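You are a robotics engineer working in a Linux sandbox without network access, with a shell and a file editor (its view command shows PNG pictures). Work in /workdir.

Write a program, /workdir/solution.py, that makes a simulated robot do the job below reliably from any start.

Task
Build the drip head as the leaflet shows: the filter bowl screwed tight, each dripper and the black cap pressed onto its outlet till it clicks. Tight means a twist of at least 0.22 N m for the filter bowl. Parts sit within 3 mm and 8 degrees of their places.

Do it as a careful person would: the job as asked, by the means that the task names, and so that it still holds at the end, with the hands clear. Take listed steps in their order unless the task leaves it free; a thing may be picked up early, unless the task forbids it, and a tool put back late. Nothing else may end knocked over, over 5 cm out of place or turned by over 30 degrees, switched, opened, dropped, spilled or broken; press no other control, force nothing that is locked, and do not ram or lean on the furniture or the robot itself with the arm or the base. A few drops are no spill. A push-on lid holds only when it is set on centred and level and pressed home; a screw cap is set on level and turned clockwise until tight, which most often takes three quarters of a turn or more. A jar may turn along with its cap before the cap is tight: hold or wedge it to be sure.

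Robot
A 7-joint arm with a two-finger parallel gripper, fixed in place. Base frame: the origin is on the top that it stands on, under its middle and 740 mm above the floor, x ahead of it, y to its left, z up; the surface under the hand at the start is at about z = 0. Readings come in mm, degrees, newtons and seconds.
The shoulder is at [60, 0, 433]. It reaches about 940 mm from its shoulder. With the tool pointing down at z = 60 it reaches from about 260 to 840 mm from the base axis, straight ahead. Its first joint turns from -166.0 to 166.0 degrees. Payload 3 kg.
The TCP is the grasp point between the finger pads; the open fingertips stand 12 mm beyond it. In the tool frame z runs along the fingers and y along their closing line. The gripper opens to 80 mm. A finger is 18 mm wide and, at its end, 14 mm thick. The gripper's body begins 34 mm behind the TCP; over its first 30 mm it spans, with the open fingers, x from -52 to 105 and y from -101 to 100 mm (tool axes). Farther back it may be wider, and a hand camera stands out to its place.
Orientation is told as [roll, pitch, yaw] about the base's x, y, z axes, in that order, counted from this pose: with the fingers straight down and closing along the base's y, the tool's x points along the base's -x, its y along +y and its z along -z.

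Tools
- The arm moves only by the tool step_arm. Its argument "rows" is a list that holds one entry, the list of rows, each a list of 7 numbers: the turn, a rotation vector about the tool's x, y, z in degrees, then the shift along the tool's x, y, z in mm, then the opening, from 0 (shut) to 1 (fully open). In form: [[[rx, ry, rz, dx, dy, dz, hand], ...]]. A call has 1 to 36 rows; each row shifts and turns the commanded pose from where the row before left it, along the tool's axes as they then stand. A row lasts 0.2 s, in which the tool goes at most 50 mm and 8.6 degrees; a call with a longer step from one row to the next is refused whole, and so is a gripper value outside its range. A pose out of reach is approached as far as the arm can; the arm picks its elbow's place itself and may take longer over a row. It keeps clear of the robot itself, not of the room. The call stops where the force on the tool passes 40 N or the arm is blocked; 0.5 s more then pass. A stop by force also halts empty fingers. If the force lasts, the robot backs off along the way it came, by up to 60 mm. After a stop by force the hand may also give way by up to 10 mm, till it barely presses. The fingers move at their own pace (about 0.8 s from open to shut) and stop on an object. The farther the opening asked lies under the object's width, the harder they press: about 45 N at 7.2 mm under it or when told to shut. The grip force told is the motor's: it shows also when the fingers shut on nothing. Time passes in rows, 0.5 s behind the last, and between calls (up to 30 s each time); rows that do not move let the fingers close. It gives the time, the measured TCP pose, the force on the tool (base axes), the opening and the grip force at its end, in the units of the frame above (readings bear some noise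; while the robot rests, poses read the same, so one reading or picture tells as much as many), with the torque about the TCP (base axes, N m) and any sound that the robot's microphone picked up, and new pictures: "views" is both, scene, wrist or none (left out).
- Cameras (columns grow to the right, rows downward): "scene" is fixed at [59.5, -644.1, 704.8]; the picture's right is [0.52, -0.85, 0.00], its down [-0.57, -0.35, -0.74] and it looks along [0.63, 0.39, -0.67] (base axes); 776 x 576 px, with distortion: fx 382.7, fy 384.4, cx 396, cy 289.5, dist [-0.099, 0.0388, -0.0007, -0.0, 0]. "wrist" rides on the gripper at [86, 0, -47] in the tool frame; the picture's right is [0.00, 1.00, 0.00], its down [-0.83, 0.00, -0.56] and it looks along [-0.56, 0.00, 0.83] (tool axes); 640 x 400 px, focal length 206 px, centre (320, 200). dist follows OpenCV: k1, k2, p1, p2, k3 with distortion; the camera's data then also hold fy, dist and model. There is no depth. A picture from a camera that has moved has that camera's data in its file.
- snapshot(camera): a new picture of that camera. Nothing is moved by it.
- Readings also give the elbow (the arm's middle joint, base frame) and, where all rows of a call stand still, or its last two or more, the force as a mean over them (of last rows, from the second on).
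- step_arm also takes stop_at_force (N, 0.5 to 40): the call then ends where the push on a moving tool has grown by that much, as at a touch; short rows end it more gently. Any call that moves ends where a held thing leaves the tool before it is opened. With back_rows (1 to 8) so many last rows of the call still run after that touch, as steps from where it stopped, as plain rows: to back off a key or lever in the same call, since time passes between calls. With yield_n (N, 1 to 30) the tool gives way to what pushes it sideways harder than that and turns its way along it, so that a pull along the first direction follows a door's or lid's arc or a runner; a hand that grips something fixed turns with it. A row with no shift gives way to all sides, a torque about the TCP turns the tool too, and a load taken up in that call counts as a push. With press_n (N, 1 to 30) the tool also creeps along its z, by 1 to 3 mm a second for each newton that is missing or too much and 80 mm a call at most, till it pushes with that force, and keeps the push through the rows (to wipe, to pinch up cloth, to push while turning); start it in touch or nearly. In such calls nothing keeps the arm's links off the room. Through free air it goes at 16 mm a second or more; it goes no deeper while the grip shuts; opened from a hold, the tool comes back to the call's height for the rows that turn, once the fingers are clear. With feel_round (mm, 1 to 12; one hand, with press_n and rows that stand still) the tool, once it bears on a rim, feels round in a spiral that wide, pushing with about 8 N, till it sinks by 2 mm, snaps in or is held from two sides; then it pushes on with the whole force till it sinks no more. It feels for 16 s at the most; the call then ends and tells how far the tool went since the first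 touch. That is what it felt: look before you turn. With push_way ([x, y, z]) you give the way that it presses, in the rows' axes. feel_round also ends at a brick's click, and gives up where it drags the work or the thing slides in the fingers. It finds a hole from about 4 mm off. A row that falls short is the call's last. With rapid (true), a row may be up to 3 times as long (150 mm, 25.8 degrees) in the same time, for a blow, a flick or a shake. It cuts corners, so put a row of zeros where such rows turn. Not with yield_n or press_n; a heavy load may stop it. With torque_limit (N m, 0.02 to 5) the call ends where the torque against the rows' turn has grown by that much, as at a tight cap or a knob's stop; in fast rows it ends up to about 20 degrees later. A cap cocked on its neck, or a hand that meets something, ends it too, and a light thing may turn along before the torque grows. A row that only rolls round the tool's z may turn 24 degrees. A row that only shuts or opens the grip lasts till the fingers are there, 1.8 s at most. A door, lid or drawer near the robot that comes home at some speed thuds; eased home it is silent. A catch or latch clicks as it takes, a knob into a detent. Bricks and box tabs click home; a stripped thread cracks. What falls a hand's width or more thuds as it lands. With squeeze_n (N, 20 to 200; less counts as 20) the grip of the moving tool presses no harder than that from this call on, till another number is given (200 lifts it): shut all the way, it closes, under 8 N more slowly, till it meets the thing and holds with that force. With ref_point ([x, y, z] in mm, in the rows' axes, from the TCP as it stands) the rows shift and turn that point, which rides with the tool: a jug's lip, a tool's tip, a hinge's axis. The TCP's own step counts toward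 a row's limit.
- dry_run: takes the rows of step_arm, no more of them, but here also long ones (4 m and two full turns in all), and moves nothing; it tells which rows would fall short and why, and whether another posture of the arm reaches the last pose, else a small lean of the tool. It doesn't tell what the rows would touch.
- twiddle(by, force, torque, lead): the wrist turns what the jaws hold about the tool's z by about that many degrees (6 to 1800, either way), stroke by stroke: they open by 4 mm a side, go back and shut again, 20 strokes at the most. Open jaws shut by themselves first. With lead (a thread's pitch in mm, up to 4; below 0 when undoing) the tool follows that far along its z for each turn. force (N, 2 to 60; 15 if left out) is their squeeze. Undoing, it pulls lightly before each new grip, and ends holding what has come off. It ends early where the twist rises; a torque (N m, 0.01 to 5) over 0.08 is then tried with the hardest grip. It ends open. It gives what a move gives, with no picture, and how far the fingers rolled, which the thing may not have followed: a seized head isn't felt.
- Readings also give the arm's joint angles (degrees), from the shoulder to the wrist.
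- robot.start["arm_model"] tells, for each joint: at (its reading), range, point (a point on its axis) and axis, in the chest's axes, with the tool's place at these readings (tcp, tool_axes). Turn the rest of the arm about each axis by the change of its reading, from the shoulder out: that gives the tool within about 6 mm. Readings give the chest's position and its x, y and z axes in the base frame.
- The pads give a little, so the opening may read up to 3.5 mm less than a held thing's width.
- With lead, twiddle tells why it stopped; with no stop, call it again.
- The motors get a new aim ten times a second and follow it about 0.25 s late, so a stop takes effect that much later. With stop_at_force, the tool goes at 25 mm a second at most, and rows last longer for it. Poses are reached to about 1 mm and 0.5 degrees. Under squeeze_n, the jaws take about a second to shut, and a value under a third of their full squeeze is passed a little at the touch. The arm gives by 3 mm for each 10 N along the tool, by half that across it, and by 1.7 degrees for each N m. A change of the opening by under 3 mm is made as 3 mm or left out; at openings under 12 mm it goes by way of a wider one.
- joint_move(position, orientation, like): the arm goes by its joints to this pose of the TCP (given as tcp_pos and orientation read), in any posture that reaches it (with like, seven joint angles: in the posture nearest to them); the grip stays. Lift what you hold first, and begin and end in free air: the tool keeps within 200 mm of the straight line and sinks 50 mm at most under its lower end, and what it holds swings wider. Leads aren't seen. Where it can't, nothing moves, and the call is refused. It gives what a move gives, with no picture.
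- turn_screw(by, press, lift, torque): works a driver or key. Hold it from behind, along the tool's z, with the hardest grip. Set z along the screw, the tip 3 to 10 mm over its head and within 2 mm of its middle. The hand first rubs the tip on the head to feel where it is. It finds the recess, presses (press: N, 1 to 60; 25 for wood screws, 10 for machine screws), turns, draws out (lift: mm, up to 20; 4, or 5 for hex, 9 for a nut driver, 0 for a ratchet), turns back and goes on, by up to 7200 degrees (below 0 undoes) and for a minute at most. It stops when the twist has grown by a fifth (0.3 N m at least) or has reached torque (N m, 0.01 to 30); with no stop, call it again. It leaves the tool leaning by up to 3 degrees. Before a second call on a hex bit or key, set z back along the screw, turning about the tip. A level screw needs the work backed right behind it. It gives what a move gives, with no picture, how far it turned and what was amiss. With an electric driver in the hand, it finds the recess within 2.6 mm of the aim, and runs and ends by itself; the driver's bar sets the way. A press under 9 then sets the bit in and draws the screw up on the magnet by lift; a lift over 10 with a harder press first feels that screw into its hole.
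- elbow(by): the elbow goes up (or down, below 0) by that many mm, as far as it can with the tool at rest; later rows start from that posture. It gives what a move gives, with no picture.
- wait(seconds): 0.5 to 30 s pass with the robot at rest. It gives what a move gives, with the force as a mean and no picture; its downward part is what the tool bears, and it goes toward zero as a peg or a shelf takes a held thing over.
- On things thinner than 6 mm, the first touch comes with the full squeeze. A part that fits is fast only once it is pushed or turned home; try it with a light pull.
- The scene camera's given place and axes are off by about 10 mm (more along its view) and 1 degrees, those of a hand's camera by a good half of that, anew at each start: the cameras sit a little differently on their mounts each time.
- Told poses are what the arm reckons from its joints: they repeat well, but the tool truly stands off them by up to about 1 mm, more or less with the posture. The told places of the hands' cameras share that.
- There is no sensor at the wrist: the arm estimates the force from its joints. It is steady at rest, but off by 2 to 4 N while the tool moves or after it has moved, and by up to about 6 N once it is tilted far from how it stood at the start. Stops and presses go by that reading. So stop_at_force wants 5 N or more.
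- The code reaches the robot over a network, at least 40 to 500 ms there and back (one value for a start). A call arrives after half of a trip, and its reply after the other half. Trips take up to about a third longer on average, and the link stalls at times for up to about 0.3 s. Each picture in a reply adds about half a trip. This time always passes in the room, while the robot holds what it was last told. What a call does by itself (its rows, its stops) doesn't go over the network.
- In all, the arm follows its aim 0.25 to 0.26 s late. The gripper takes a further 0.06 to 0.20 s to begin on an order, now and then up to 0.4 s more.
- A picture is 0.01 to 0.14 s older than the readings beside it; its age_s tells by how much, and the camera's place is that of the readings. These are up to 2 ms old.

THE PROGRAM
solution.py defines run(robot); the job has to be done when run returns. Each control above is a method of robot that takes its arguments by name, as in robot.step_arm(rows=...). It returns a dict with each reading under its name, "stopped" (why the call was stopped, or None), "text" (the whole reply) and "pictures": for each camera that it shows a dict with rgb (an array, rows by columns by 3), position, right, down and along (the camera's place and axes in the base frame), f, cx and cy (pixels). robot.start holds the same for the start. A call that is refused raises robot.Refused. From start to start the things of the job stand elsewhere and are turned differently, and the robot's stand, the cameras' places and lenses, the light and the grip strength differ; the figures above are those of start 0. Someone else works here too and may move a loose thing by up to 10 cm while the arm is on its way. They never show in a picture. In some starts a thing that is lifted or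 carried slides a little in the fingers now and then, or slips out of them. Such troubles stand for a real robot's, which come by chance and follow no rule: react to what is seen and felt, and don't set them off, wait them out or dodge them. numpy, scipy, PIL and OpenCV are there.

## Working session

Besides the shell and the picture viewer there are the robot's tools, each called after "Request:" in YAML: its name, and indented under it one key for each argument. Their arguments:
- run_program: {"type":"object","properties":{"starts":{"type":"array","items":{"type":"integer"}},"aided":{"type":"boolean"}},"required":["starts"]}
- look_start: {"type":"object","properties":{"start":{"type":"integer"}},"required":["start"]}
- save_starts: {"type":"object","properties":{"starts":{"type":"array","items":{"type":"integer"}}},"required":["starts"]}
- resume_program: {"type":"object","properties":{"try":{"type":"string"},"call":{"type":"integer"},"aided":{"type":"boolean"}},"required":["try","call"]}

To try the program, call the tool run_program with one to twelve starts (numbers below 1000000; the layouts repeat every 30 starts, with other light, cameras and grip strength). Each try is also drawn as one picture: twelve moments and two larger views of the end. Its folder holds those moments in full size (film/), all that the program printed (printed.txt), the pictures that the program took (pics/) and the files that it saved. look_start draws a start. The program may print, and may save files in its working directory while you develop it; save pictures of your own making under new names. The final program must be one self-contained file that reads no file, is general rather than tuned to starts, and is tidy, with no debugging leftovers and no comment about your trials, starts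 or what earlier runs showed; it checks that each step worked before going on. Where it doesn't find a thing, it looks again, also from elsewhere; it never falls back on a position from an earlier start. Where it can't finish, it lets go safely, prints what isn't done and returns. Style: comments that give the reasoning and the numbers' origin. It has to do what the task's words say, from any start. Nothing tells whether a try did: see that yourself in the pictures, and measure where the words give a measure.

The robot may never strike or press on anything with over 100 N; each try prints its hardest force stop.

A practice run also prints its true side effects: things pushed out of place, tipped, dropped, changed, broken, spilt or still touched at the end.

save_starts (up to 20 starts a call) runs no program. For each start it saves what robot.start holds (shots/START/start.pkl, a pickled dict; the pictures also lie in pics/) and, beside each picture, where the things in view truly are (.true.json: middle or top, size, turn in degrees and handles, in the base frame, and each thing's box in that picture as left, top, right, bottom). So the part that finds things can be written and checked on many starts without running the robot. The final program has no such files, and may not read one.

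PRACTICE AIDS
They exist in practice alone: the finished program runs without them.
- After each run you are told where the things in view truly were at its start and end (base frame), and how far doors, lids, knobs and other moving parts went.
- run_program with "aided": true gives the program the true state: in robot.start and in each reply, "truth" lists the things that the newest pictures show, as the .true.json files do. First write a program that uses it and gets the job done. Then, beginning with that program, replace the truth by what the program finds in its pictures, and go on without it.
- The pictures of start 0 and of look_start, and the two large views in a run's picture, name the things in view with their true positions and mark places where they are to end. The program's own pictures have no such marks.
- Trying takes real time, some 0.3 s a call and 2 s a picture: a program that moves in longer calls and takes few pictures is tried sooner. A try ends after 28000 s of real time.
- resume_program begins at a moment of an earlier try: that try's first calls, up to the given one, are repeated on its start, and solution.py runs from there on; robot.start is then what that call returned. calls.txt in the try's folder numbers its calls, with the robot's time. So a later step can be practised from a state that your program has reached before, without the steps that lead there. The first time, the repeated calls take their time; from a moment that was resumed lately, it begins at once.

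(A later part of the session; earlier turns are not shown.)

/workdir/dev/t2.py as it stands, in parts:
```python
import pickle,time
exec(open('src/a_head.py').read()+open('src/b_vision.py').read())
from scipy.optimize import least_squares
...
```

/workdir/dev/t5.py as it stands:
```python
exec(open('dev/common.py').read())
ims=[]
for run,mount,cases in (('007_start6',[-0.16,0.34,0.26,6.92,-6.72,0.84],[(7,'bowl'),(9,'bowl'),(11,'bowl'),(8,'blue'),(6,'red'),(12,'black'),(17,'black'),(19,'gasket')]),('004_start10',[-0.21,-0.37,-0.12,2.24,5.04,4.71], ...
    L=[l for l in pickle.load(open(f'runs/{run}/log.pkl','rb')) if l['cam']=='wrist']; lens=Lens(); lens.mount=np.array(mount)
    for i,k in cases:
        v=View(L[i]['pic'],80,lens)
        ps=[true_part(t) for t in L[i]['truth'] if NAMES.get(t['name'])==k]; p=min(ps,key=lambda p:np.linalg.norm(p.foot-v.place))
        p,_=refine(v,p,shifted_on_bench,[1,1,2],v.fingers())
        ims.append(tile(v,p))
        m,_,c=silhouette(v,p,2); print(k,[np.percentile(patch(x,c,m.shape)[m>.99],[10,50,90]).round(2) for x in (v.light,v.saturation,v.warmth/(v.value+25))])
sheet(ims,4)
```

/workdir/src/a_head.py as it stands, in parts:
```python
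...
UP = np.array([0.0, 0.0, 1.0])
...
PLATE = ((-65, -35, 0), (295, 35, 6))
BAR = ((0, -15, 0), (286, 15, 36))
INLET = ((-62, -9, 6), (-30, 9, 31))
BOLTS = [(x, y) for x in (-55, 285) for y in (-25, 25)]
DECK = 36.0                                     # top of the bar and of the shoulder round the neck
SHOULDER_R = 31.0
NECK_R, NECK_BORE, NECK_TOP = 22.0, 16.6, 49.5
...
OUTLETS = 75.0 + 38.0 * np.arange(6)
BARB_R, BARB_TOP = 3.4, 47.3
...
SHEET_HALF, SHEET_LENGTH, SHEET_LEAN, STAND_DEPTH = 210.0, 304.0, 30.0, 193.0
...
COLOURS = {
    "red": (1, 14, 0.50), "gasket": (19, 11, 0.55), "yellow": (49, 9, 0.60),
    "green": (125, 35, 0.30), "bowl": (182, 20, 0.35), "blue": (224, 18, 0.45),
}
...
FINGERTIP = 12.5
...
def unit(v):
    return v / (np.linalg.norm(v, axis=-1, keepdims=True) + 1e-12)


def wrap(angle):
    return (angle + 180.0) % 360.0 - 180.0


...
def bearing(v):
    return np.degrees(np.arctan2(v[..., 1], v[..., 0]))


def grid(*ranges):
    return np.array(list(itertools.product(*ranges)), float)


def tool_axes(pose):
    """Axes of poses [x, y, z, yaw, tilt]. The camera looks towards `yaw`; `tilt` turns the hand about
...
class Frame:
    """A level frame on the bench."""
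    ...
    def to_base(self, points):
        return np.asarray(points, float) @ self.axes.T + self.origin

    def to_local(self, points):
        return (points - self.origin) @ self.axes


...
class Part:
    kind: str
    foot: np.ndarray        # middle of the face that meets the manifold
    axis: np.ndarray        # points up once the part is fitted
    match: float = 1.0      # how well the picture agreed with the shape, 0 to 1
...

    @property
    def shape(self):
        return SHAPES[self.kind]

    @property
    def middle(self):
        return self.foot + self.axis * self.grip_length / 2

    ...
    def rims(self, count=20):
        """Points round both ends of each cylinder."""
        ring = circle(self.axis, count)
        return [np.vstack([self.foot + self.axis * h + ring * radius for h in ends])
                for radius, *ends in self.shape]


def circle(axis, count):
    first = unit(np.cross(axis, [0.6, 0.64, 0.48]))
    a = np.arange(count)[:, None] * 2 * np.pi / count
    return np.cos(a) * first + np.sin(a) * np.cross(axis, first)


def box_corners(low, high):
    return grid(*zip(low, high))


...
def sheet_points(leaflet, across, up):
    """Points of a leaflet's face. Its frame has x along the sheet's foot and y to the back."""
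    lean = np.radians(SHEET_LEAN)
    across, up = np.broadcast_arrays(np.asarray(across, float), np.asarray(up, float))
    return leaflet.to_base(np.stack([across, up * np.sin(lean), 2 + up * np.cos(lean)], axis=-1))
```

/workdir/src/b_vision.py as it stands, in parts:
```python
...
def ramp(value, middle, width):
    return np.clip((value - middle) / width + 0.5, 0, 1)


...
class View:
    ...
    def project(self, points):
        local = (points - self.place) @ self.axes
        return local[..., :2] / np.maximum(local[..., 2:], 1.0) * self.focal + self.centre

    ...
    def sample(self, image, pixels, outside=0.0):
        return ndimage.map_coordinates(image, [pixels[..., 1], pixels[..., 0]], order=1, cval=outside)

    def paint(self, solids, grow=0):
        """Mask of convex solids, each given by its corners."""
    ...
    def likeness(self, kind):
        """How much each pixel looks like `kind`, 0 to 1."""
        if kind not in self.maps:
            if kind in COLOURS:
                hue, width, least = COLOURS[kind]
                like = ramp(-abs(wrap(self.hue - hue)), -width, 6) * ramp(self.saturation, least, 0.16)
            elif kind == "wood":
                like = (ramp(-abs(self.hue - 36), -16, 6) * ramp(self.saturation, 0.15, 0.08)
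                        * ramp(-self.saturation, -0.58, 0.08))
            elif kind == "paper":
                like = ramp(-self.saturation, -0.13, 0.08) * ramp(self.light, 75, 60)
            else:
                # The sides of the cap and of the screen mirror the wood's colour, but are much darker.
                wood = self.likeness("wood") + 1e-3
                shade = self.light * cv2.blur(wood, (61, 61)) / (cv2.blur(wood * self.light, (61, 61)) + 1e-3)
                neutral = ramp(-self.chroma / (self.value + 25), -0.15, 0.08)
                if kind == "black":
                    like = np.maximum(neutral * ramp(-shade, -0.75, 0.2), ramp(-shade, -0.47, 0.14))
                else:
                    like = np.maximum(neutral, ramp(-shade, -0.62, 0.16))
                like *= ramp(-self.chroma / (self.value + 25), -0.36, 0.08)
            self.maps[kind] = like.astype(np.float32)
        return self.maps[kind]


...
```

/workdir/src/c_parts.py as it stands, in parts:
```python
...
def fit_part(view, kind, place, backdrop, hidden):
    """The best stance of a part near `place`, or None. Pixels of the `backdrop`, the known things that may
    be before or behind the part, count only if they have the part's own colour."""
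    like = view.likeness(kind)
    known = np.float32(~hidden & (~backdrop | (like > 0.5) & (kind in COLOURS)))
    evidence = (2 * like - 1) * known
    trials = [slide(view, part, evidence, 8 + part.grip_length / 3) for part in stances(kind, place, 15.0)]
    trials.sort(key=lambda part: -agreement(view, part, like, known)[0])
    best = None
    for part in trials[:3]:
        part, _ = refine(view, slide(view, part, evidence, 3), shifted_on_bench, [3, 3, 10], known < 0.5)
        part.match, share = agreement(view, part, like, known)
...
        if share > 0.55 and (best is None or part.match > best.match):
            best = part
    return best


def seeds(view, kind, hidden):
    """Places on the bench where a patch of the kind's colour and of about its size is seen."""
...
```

```bash
cd /workdir && cat > src/d_world.py <<'EOF'


# -------------------------------------------------------------------------------- models of arm and bench

SHOULDER = np.array([60.0, 0.0, 433.0])
UPPER_ARM, FOREARM, WRIST_OFFSET, HAND_LENGTH = 326.6, 392.8, 88.0, 207.0     # from start["arm_model"]
LAST_JOINT = (-209.0, 119.0)
PLENTY = 30.0           # more room than this is not told apart


def hand_spheres(gap):
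    """The hand as rows of [x, y, z, radius] in the tool frame."""
    finger = np.vstack([grid((-9, 0, 9), (0, 14), (FINGERTIP, 2, -8), (0,)),
                        grid((-6, 6), (8, 15), (-19,), (4,)), grid((-6, 6), (8, 20), (-31,), (4,))])
    finger[:, 1] += gap / 2
    return np.vstack([finger, finger * [1, -1, 1, 1],
                      grid((-20, 20), np.linspace(-90, 90, 11), (-47,), (12,)),         # palm
                      grid((0,), np.linspace(-70, 70, 5), (-72, -120), (33,)),          # body
                      grid((-43,), (-15, 15), (-53, -73), (11,)),                       # camera's clamp
                      [(88, -5, -60, 17), (88, 5, -60, 17), (65, 0, -75, 11), (45, 0, -85, 11)],
                      [(0, 0, -125, 46), (0, 0, -165, 50), (0, 0, -HAND_LENGTH, 50), (0, 0, -240, 48)]])


def arm_spheres(poses, axes):
    """The forearm and wrist with the elbow at its highest, as centres and radii, and how far (mm, or
    degrees of the last joint) each pose is from being out of reach."""
    fingers = axes[..., 2]
    hand_end = poses[:, :3] - HAND_LENGTH * fingers
    left = unit(np.cross(UP, hand_end - SHOULDER))
    hinge = left = unit(left - fingers * (left * fingers).sum(axis=1, keepdims=True))
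    for _ in range(5):      # the wrist's hinge is square to both the fingers and the forearm
        offset = np.cross(fingers, hinge)
        wrist = hand_end - WRIST_OFFSET * offset
        span = np.linalg.norm(wrist - SHOULDER, axis=1, keepdims=True)
        line = (wrist - SHOULDER) / span
        along = np.minimum((UPPER_ARM ** 2 - FOREARM ** 2 + span ** 2) / (2 * span), UPPER_ARM)
        elbow = SHOULDER + line * along + unit(UP - line * line[:, 2:]) * np.sqrt(UPPER_ARM ** 2 - along ** 2)
        chord = unit(wrist - elbow)
        forearm = unit(chord - 0.215 * unit(UP - chord * chord[:, 2:]))     # its axis passes over the elbow
        square = np.cross(forearm, fingers)
        hinge = unit(square * np.sign((square * left).sum(axis=1, keepdims=True)) + 0.08 * left)
    spheres = [(wrist, 55), (wrist + 82 * hinge, 52), (elbow, 62)]
    spheres += [(wrist - back * forearm + 85 * hinge, 32) for back in (60, 110)]
    spheres += [(wrist - back * forearm + side * hinge, 56) for back, side in ((170, 40), (230, 0), (300, 0))]
    plain = bearing(hand_end - SHOULDER) - poses[:, 3]
    last = plain + wrap(np.degrees(np.arctan2((offset * axes[..., 1]).sum(axis=1),
                                              -(offset * axes[..., 0]).sum(axis=1))) - plain)
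    slack = np.min([UPPER_ARM + FOREARM - 4 - span[:, 0], last - LAST_JOINT[0] - 10, LAST_JOINT[1] - 10 - last], axis=0)
    return np.stack([centre for centre, _ in spheres], axis=1), np.array([r for _, r in spheres], float), slack


class Solid:
    """A box, or a cylinder along its own z, given by its middle, axes and half sizes."""

    def __init__(self, middle, axes, half, cylinder=False):
        self.middle, self.axes, self.half, self.cylinder = middle, axes, np.array(half, float), cylinder
        self.extent = abs(axes) @ self.half

    @classmethod
    def box(cls, frame, low, high):
        return cls(frame.to_base(np.add(low, high) / 2), frame.axes, np.subtract(high, low) / 2)

    @classmethod
    def rod(cls, foot, axis, radius, low, high):
        axes = np.column_stack([*circle(axis, 4)[:2], axis])
        return cls(foot + axis * (low + high) / 2, axes, (radius, radius, (high - low) / 2), True)

    def corners(self):
        if self.cylinder:
            local = np.vstack([(circle(UP, 16) + end * UP) * self.half for end in (-1, 1)])
        else:
            local = box_corners(-self.half, self.half)
        return local @ self.axes.T + self.middle

    def distance(self, points):
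        local = abs((points - self.middle) @ self.axes)
        if self.cylinder:
            beyond = np.stack([np.hypot(local[..., 0], local[..., 1]), local[..., 2]], axis=-1) - self.half[1:]
        else:
            beyond = local - self.half
        return np.linalg.norm(np.maximum(beyond, 0), axis=-1) + np.minimum(beyond.max(axis=-1), 0)


def part_solids(part):
    return [Solid.rod(part.foot, part.axis, *cylinder) for cylinder in part.shape]


def manifold_solids(frame):
    solids = [Solid.box(frame, *box) for box in (PLATE, BAR, INLET)]
    solids += [Solid.rod(frame.origin, UP, SHOULDER_R, 0, DECK), Solid.rod(frame.origin, UP, NECK_R, 0, NECK_TOP)]
    solids += [Solid.rod(frame.to_base([x, y, 0]), UP, 7.5, 0, 13) for x, y in BOLTS]
    return solids + [Solid.rod(frame.to_base([x, 0, 0]), UP, BARB_R + 1, 0, BARB_TOP) for x in OUTLETS]


def leaflet_solids(leaflet):
    """The sheet, as the face of a leaning block, and the back of its stand."""
    axes = leaflet.axes @ Rotation.from_euler("x", -SHEET_LEAN, degrees=True).as_matrix()
    middle = sheet_points(leaflet, 0, SHEET_LENGTH / 2) + axes[:, 1] * 50
    return [Solid(middle, axes, (SHEET_HALF + 2, 52, SHEET_LENGTH / 2 + 2)),
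            Solid.box(leaflet, (-SHEET_HALF, 110, 0), (SHEET_HALF, STAND_DEPTH, 150))]


def nearest(solids, points, radii=0.0):
    """Distance of spheres from the nearest solid, up to PLENTY."""
    flat, radii = points.reshape(-1, 3), np.broadcast_to(radii, points.shape[:-1]).ravel()
    result, reach = np.full(len(flat), PLENTY), radii + PLENTY
    x, y, z = np.ascontiguousarray(flat.T)
    for solid in solids:
        near = np.flatnonzero(abs(y - solid.middle[1]) < reach + solid.extent[1])
        near = near[(z[near] - solid.middle[2] < reach[near] + solid.extent[2])
                    & (abs(x[near] - solid.middle[0]) < reach[near] + solid.extent[0])]
        result[near] = np.minimum(result[near], solid.distance(flat[near]) - radii[near])
    return result.reshape(points.shape[:-1])


class Bench:
    """What is known to stand on the bench."""

    CELL = 4.0

    def __init__(self, manifold, leaflets):
        self.manifold, self.leaflets = manifold, leaflets
        self.loose, self.fitted, self.clutter = [], [], []
        self.outline = self.cells = self.heights = None

    def fixtures(self):
        return manifold_solids(self.manifold) + [solid for part in self.fitted for solid in part_solids(part)]

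    def sheets(self):
        return [solid for leaflet in self.leaflets for solid in leaflet_solids(leaflet)]

    def obstacles(self, ignore=None):
        # The leaflets hide what stands behind them; the tallest of it is a sign board of 400 mm.
        unseen = Solid.box(self.manifold, (-300, 310, 0), (900, 500, 400))
        return (self.fixtures() + self.sheets() + self.clutter + [unseen]
                + [solid for part in self.loose if part is not ignore for solid in part_solids(part)])

    def room(self, poses, gap, ignore=None, held=None):
        """The least clearance of the arm, the hand and the spheres `held` (tool frame) in each pose.
        The arm's posture is only roughly known, so it is given 12 mm more."""
        poses = np.atleast_2d(poses)
        axes = tool_axes(poses)
        centres, radii, room = arm_spheres(poses, axes)
        able = room > -20
        if able.any():
            solids = self.obstacles(ignore)
            hand = hand_spheres(gap) if held is None else np.vstack([hand_spheres(gap), held])
            points = hand[:, :3] @ axes[able].transpose(0, 2, 1) + poses[able, None, :3]
            room[able] = np.min([room[able], nearest(solids, points, hand[:, 3]).min(axis=1),
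                                 nearest(solids, centres[able], radii + 12).min(axis=1)], axis=0)
        return room

    def inside(self, points):
        """How far points lie inside the bench's edge."""
        return np.array([cv2.pointPolygonTest(self.outline, tuple(point[:2]), True) for point in np.atleast_2d(points)])

    def map_top(self, views):
        """Finds the bench's outline, and the height of whatever else is on it: a place is taken up to the
        height at which some view first sees bare wood through it."""
        x, y = np.meshgrid(np.arange(-320.0, 720.0, self.CELL), np.arange(-380.0, 160.0, self.CELL), indexing="ij")
        self.cells = self.manifold.to_base(np.dstack([x, y, 0 * x]))
        woods = [np.where(view.fingers(), np.nan, view.likeness("wood")) for view in views]
        self.heights, taken = np.zeros(x.shape), np.ones(x.shape, bool)
        for level in np.arange(0.0, 60.0, 6.0):
            seen = np.array([view.sample(wood, view.project(self.cells + UP * level), np.nan)
                             for view, wood in zip(views, woods)])
            bare, other = (seen > 0.5).sum(axis=0), (seen <= 0.5).sum(axis=0)
            if level == 0:
                labels = ndimage.label(ndimage.binary_opening((bare > 2 * other) & (bare > 1), iterations=2))[0]
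                top = labels == np.bincount(labels[labels > 0]).argmax()
                self.outline = cv2.convexHull(np.float32(self.cells[top][:, :2]))
                taken = (self.inside(self.cells.reshape(-1, 3)).reshape(x.shape) > 8) & (
                    nearest(self.fixtures() + self.sheets(), self.cells) > 14) & (y < 70)
            taken &= (other > 3 * bare) & (other > 1)
            self.heights[taken] = level + 8
        self.update_clutter()

    def update_clutter(self):
        """Boxes round what is on the bench and is none of the parts."""
        if self.heights is not None:
            solids = [solid for part in self.loose for solid in part_solids(part)]
            self.heights[nearest(solids, self.cells + UP * 12) < 9] = 0
            labels, count = ndimage.label(ndimage.binary_opening(self.heights > 0, np.ones((3, 3))))
            self.clutter = []
            for blob in (labels == label for label in range(1, count + 1)):
                middle, size, angle = cv2.minAreaRect(np.float32(self.cells[blob][:, :2]))
                half = np.array(size) / 2 + self.CELL / 2
                self.clutter.append(Solid.box(Frame(*middle, angle), (*-half, 0), (*half, self.heights[blob].max())))

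    def plausible(self, place):
        """Whether a loose part can lie there: on the bench near the manifold, and not inside something."""
        x, y, _ = self.manifold.to_local(place)
        return (-260 < x < 560 and -330 < y < 200 and (self.outline is None or self.inside(place)[0] > -12)
                and nearest(self.fixtures() + self.sheets(), place[None])[0] > 1)

    def observe(self, view):
        """Brings the list of loose parts up to date with a view."""
        hidden = view.fingers()
        backdrop = view.paint([solid.corners() for solid in self.fixtures() + self.sheets()], 2)
        covered, found = backdrop | hidden, []
        for kind in ("bowl", "gasket", "blue", "green", "red", "yellow", "screen", "black"):
            if sum(part.kind == kind for part in self.fitted) >= (2 if kind == "red" else 1):
                continue
            places = [part.middle for part in self.loose if part.kind == kind and in_sight(view, part, hidden)]
            for place in places + list(seeds(view, kind, hidden if kind in COLOURS else covered)):
                if (self.plausible(place) and np.linalg.norm(place - view.place) < 520
                        and all(np.linalg.norm(place - part.middle) > 12 for part in found)):
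                    part = fit_part(view, kind, place, covered, hidden)
                    if (part is not None and part.match > 0.55 and self.plausible(part.middle)
                            and all(np.linalg.norm(part.middle - other.middle) > 14 for other in found)):
                        found.append(part)
                        covered = covered | view.paint(part.rims(), 1)
        for old in self.loose:
            same = [part for part in found if np.linalg.norm(part.middle - old.middle) < 18]
            if same and trust(old) > trust(same[0]) + 0.1 and np.linalg.norm(same[0].middle - old.middle) < 8:
                found[found.index(same[0])] = old
            elif not same and not (in_sight(view, old, covered) and trust_in(view, old) > 0.4):
                found.append(old)
        self.loose = found
        self.update_clutter()
EOF
cat >> src/c_parts.py <<'EOF'


def in_sight(view, part, hidden):
    return view.sample(np.float32(hidden), view.project(np.vstack(part.rims(8))), 1.0).mean() < 0.3


def trust_in(view, part):
    """How well a view can tell a part's stance, 0 to 1: best from close by and from steeply above."""
    sight = view.place - part.middle
    distance = np.linalg.norm(sight)
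    return float(min(sight[2] / distance / 0.8, 1) * min(220 / distance, 1))


def trust(part):
    return part.match * part.clarity
EOF
python3 - <<'EOF'
s=open('/workdir/src/c_parts.py').read()
s=s.replace("        part.seen_from = np.linalg.norm(part.middle - view.place)\n","        part.clarity = trust_in(view, part)\n        if kind not in COLOURS and not part.upright:      # cap and screen lie only after a mishap\n            part.match -= 0.1\n")
open('/workdir/src/c_parts.py','w').write(s)
s=open('/workdir/src/a_head.py').read()
s=s.replace("    seen_from: float = 0.0  # the camera's distance\n","    clarity: float = 0.0    # how well that picture could tell, 0 to 1\n")
open('/workdir/src/a_head.py','w').write(s)
EOF
cat > dev/t6.py <<'EOF'
exec(open('dev/common.py').read())
for run in ('007_start6','004_start10'):
    L=[l for l in pickle.load(open(f'runs/{run}/log.pkl','rb')) if l['cam']=='wrist']
    for l in L:
        R=l['R']; yaw=bearing(R[:,1])-90; tilt=np.degrees(np.arcsin(R[2,0])); q=l['q']; az=bearing(l['p']-SHOULDER)
        yaw+=360*round((az-q[6]-yaw)/360)
        P=np.array([[*l['p'],yaw,tilt]]); c,r,sl=arm_spheres(P,tool_axes(P))
        d=np.sqrt(326.6**2+392.8**2+2*326.6*392.8*np.cos(np.radians(q[3]-26.8)))
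        print(P[0].round(),np.round(q),'span',round(d),round(np.linalg.norm(c[0,0]-SHOULDER)),sl.round())
EOF
python3 dev/t6.py
```

```text
[640. 226. 230. 183. -35.] [  11.   49.   10.   73.    2.   92. -163.] span 662 663 [32.]
[600. 119. 260. 183. -35.] [   5.   34.    7.   94.    1.   87. -171.] span 599 599 [25.]
[600. 331. 259. 183. -35.] [  19.   48.   12.   71.    6.   93. -155.] span 666 667 [40.]
[619. 225. 131. 183. -20.] [  13.   45.    9.   96.   -0.   59. -163.] span 594 594 [32.]
[619. 226. 199. 183.  10.] [  21.   27.    1.  123.  -10.   21. -152.] span 485 484 [45.]
[600. 110. 111. 183.   0.] [   7.   35.    4.  124.   -6.   21. -167.] span 478 477 [27.]
[601. 300.  91. 183.   0.] [  25.   44.    4.  108.   -6.   28. -150.] span 548 547 [45.]
[661. 109. 109. 183. -25.] [   5.   52.    6.   86.   -2.   67. -173.] span 625 625 [24.]
[659. 261.  99. 183. -25.] [  16.   61.    9.   71.   -0.   72. -162.] span 667 666 [33.]
[640. 200. 201. 140.  -0.] [  22.   30.   -3.  114.    3.   36. -123.] span 525 526 [78.]
[640. 200. 198.  90.   1.] [ 31.  31. -12. 113.   9.  38. -77.] span 528 527 [129.]
[640. 122. 129.  90.  -0.] [ 23.  37. -11. 116.  14.  28. -88.] span 516 514 [120.]
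[642. 328. 130.  90.  -0.] [ 38.  46. -10.  98.  11.  37. -67.] span 588 587 [128.]
[660. 201. 200.  45.   0.] [ 39.  35. -22. 108.  19.  41. -39.] span 549 546 [135.]
[660. 200. 200.   0.  20.] [ 39.  46. -28.  88.  26.  72.   2.] span 620 617 [95.]
[639. 110. 129.  -0.  30.] [ 30.  53. -26.  87.  25.  76.  -5.] span 623 620 [96.]
[640. 300. 131.  -0.  30.] [ 36.  62. -20.  66.  28.  84.  12.] span 677 675 [40.]
[660. 200. 200. -45.  -0.] [ 54.  40. -38. 107.  35.  44.  42.] span 551 545 [45.]
[660. 201. 200. -90.  -0.] [ 60.  44. -45. 106.  42.  48.  83.] span 556 545 [0.]
[661.  59. 130. -90.   0.] [ 46.  49. -41. 110.  49.  40.  65.] span 539 524 [14.]
[560. 150. 420.  90.   0.] [ 16.  -4.   1. 124.   0.  59. -74.] span 476 476 [125.]
[621. 219. 300. 180.   0.] [  14.   18.    8.  115.   -4.   47. -156.] span 519 519 [41.]
[600. 236. 200. 180.  20.] [  31.   25.   -9.  130.  -28.    8. -130.] span 452 453 [70.]
[589. 129. 189. 180.  20.] [  19.   22.   -9.  138.  -31.    0. -138.] span 410 424 [-5.]
[591. 330. 190. 180.  20.] [  40.   30.   -9.  121.  -26.   14. -122.] span 493 494 [79.]
[592. 253. 160. 180.  20.] [  35.   31.  -12.  127.  -30.    5. -124.] span 463 464 [77.]
[593. 256. 160. 180.  20.] [  35.   31.  -12.  127.  -30.    5. -124.] span 465 466 [77.]
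[620. 202. 150. 180.   0.] [   7.   35.   13.  116.  -14.   30. -151.] span 514 512 [39.]
[598. 110.  80. 180.  -0.] [  -0.   40.   10.  122.  -18.   20. -156.] span 488 485 [31.]
[602. 259.  70. 180.   0.] [  15.   46.   10.  111.  -17.   24. -143.] span 537 535 [45.]
[690. 280.  40. 180.   0.] [  15.   61.   10.   84.  -15.   35. -147.] span 631 630 [43.]
[731. 145. 109.  90.  -0.] [ 18.  51.  -6.  91.   8.  38. -83.] span 610 610 [106.]
[791. -46.  46.   0.   0.] [ 11.  70. -21.  69.  28.  46. -16.] span 672 670 [46.]
[ 513. -100.  100.   90.    0.] [  -4.   29.   -6.  140.   14.   11. -113.] span 398 396 [97.]
```

View /workdir/dev/a.png

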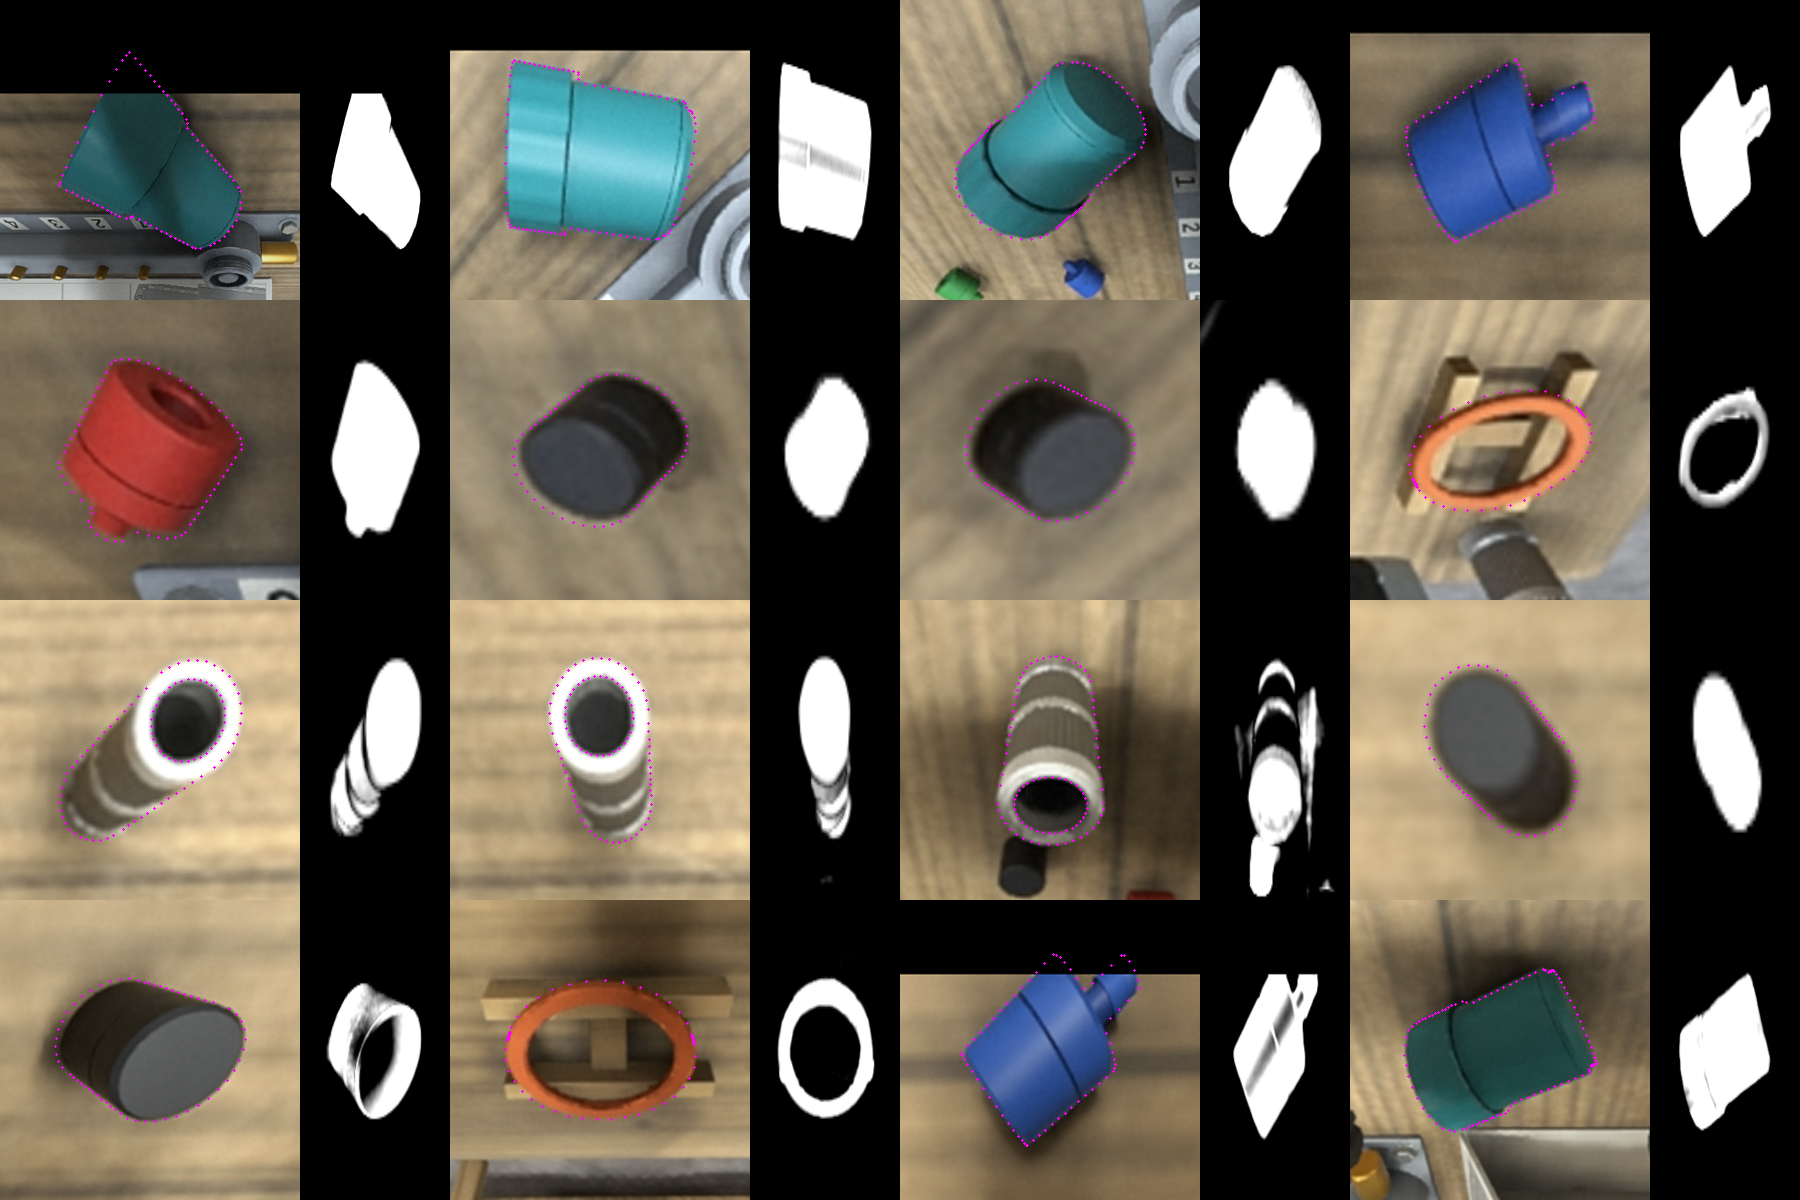

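```bash
cd /workdir && python3 - <<'EOF'
s=open('src/b_vision.py').read()
old=s[s.index('                # The sides of the cap and'):s.index('            self.maps[kind] = like')]
new='''                # The sides of cap and screen mirror the wood's colour, but are darker or paler than it.
                wood = self.likeness("wood") + 1e-3
                shade, tint = (image * cv2.blur(wood, (131, 131)) / (cv2.blur(wood * image, (131, 131)) + 1e-6)
                               for image in (self.light, self.chroma / (self.value + 15)))
                if kind == "black":
                    like = np.maximum(ramp(-tint, -0.5, 0.2) * ramp(-shade, -0.95, 0.2), ramp(-shade, -0.45, 0.14))
                else:
                    like = np.maximum(ramp(-tint, -0.7, 0.2), ramp(-shade, -0.62, 0.16))
                like *= ramp(-tint, -1.02, 0.2)
'''
s=s.replace(old,new)
open('src/b_vision.py','w').write(s)
s=open('src/d_world.py').read()
s=s.replace('''    slack = np.min([UPPER_ARM + FOREARM - 4 - span[:, 0], last - LAST_JOINT[0] - 10, LAST_JOINT[1] - 10 - last], axis=0)
''','''    bend = np.degrees(np.arctan2((offset * forearm).sum(axis=1), (fingers * forearm).sum(axis=1)))
    slack = np.min([UPPER_ARM + FOREARM - 4 - span[:, 0], bend - WRIST_BACK - 8,
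                    last - LAST_JOINT[0] - 10, LAST_JOINT[1] - 10 - last], axis=0)
''').replace("LAST_JOINT = (-209.0, 119.0)\n","LAST_JOINT, WRIST_BACK = (-209.0, 119.0), -33.0                              # joint limits, likewise\n")
open('src/d_world.py','w').write(s)
s=open('dev/t5.py').read()
s=s.replace("[(7,'bowl'),(9,'bowl'),(11,'bowl'),(8,'blue'),(6,'red'),(12,'black'),(17,'black'),(19,'gasket')]","[(12,'black'),(18,'black')]").replace("(3,'black'),(10,'black'),(12,'gasket'),(12,'blue'),(13,'bowl')","(5,'black'),(10,'black'),(4,'black')")
open('dev/t5.py','w').write(s)
EOF
python3 dev/t5.py >/dev/null; python3 dev/t4.py | grep -o -E "(black|screen)[^|]*" | tr '\n' '|'
```

```text
black d268 m0.85 e(-0.1,-0.1,-0) up |black d299 m0.82 e(0.3,-0.4,0) up |black d212 m0.84 e(0.8,0.1,0) up |black d324 m0.79 e(0.5,0.4,0) up|black d277 m0.82 e(1.0,0.5,0) up |black d246 m0.80 e(0.5,0.2,0) up |screen d324 m0.89 e(1.1,-0.7,0) up|screen d265 m0.83 e(1.5,-0.6,0) up |black d274 m0.75 e(1.0,-0.4,0) up |screen d244 m0.91 e(1.2,-0.9,0) up |black d284 m0.75 e(0.3,-1.0,0) up |screen d304 m0.76 e(1.3,-0.8,0) up |black d287 m0.67 e(0.8,-0.9,0) up |screen d240 m0.81 e(1.6,-1.1,0) up |black d242 m0.75 e(1.0,-0.8,0) up |screen d240 m0.78 e(1.4,-0.6,0) up |black d241 m0.76 e(0.9,-0.6,0) up |black d97 m0.78 e(-0.0,-1.5,0) up |screen d147 m0.71 e(1.0,-0.7,0) up |black d214 m0.64 e(0.6,-0.2,-0) a125 |
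```

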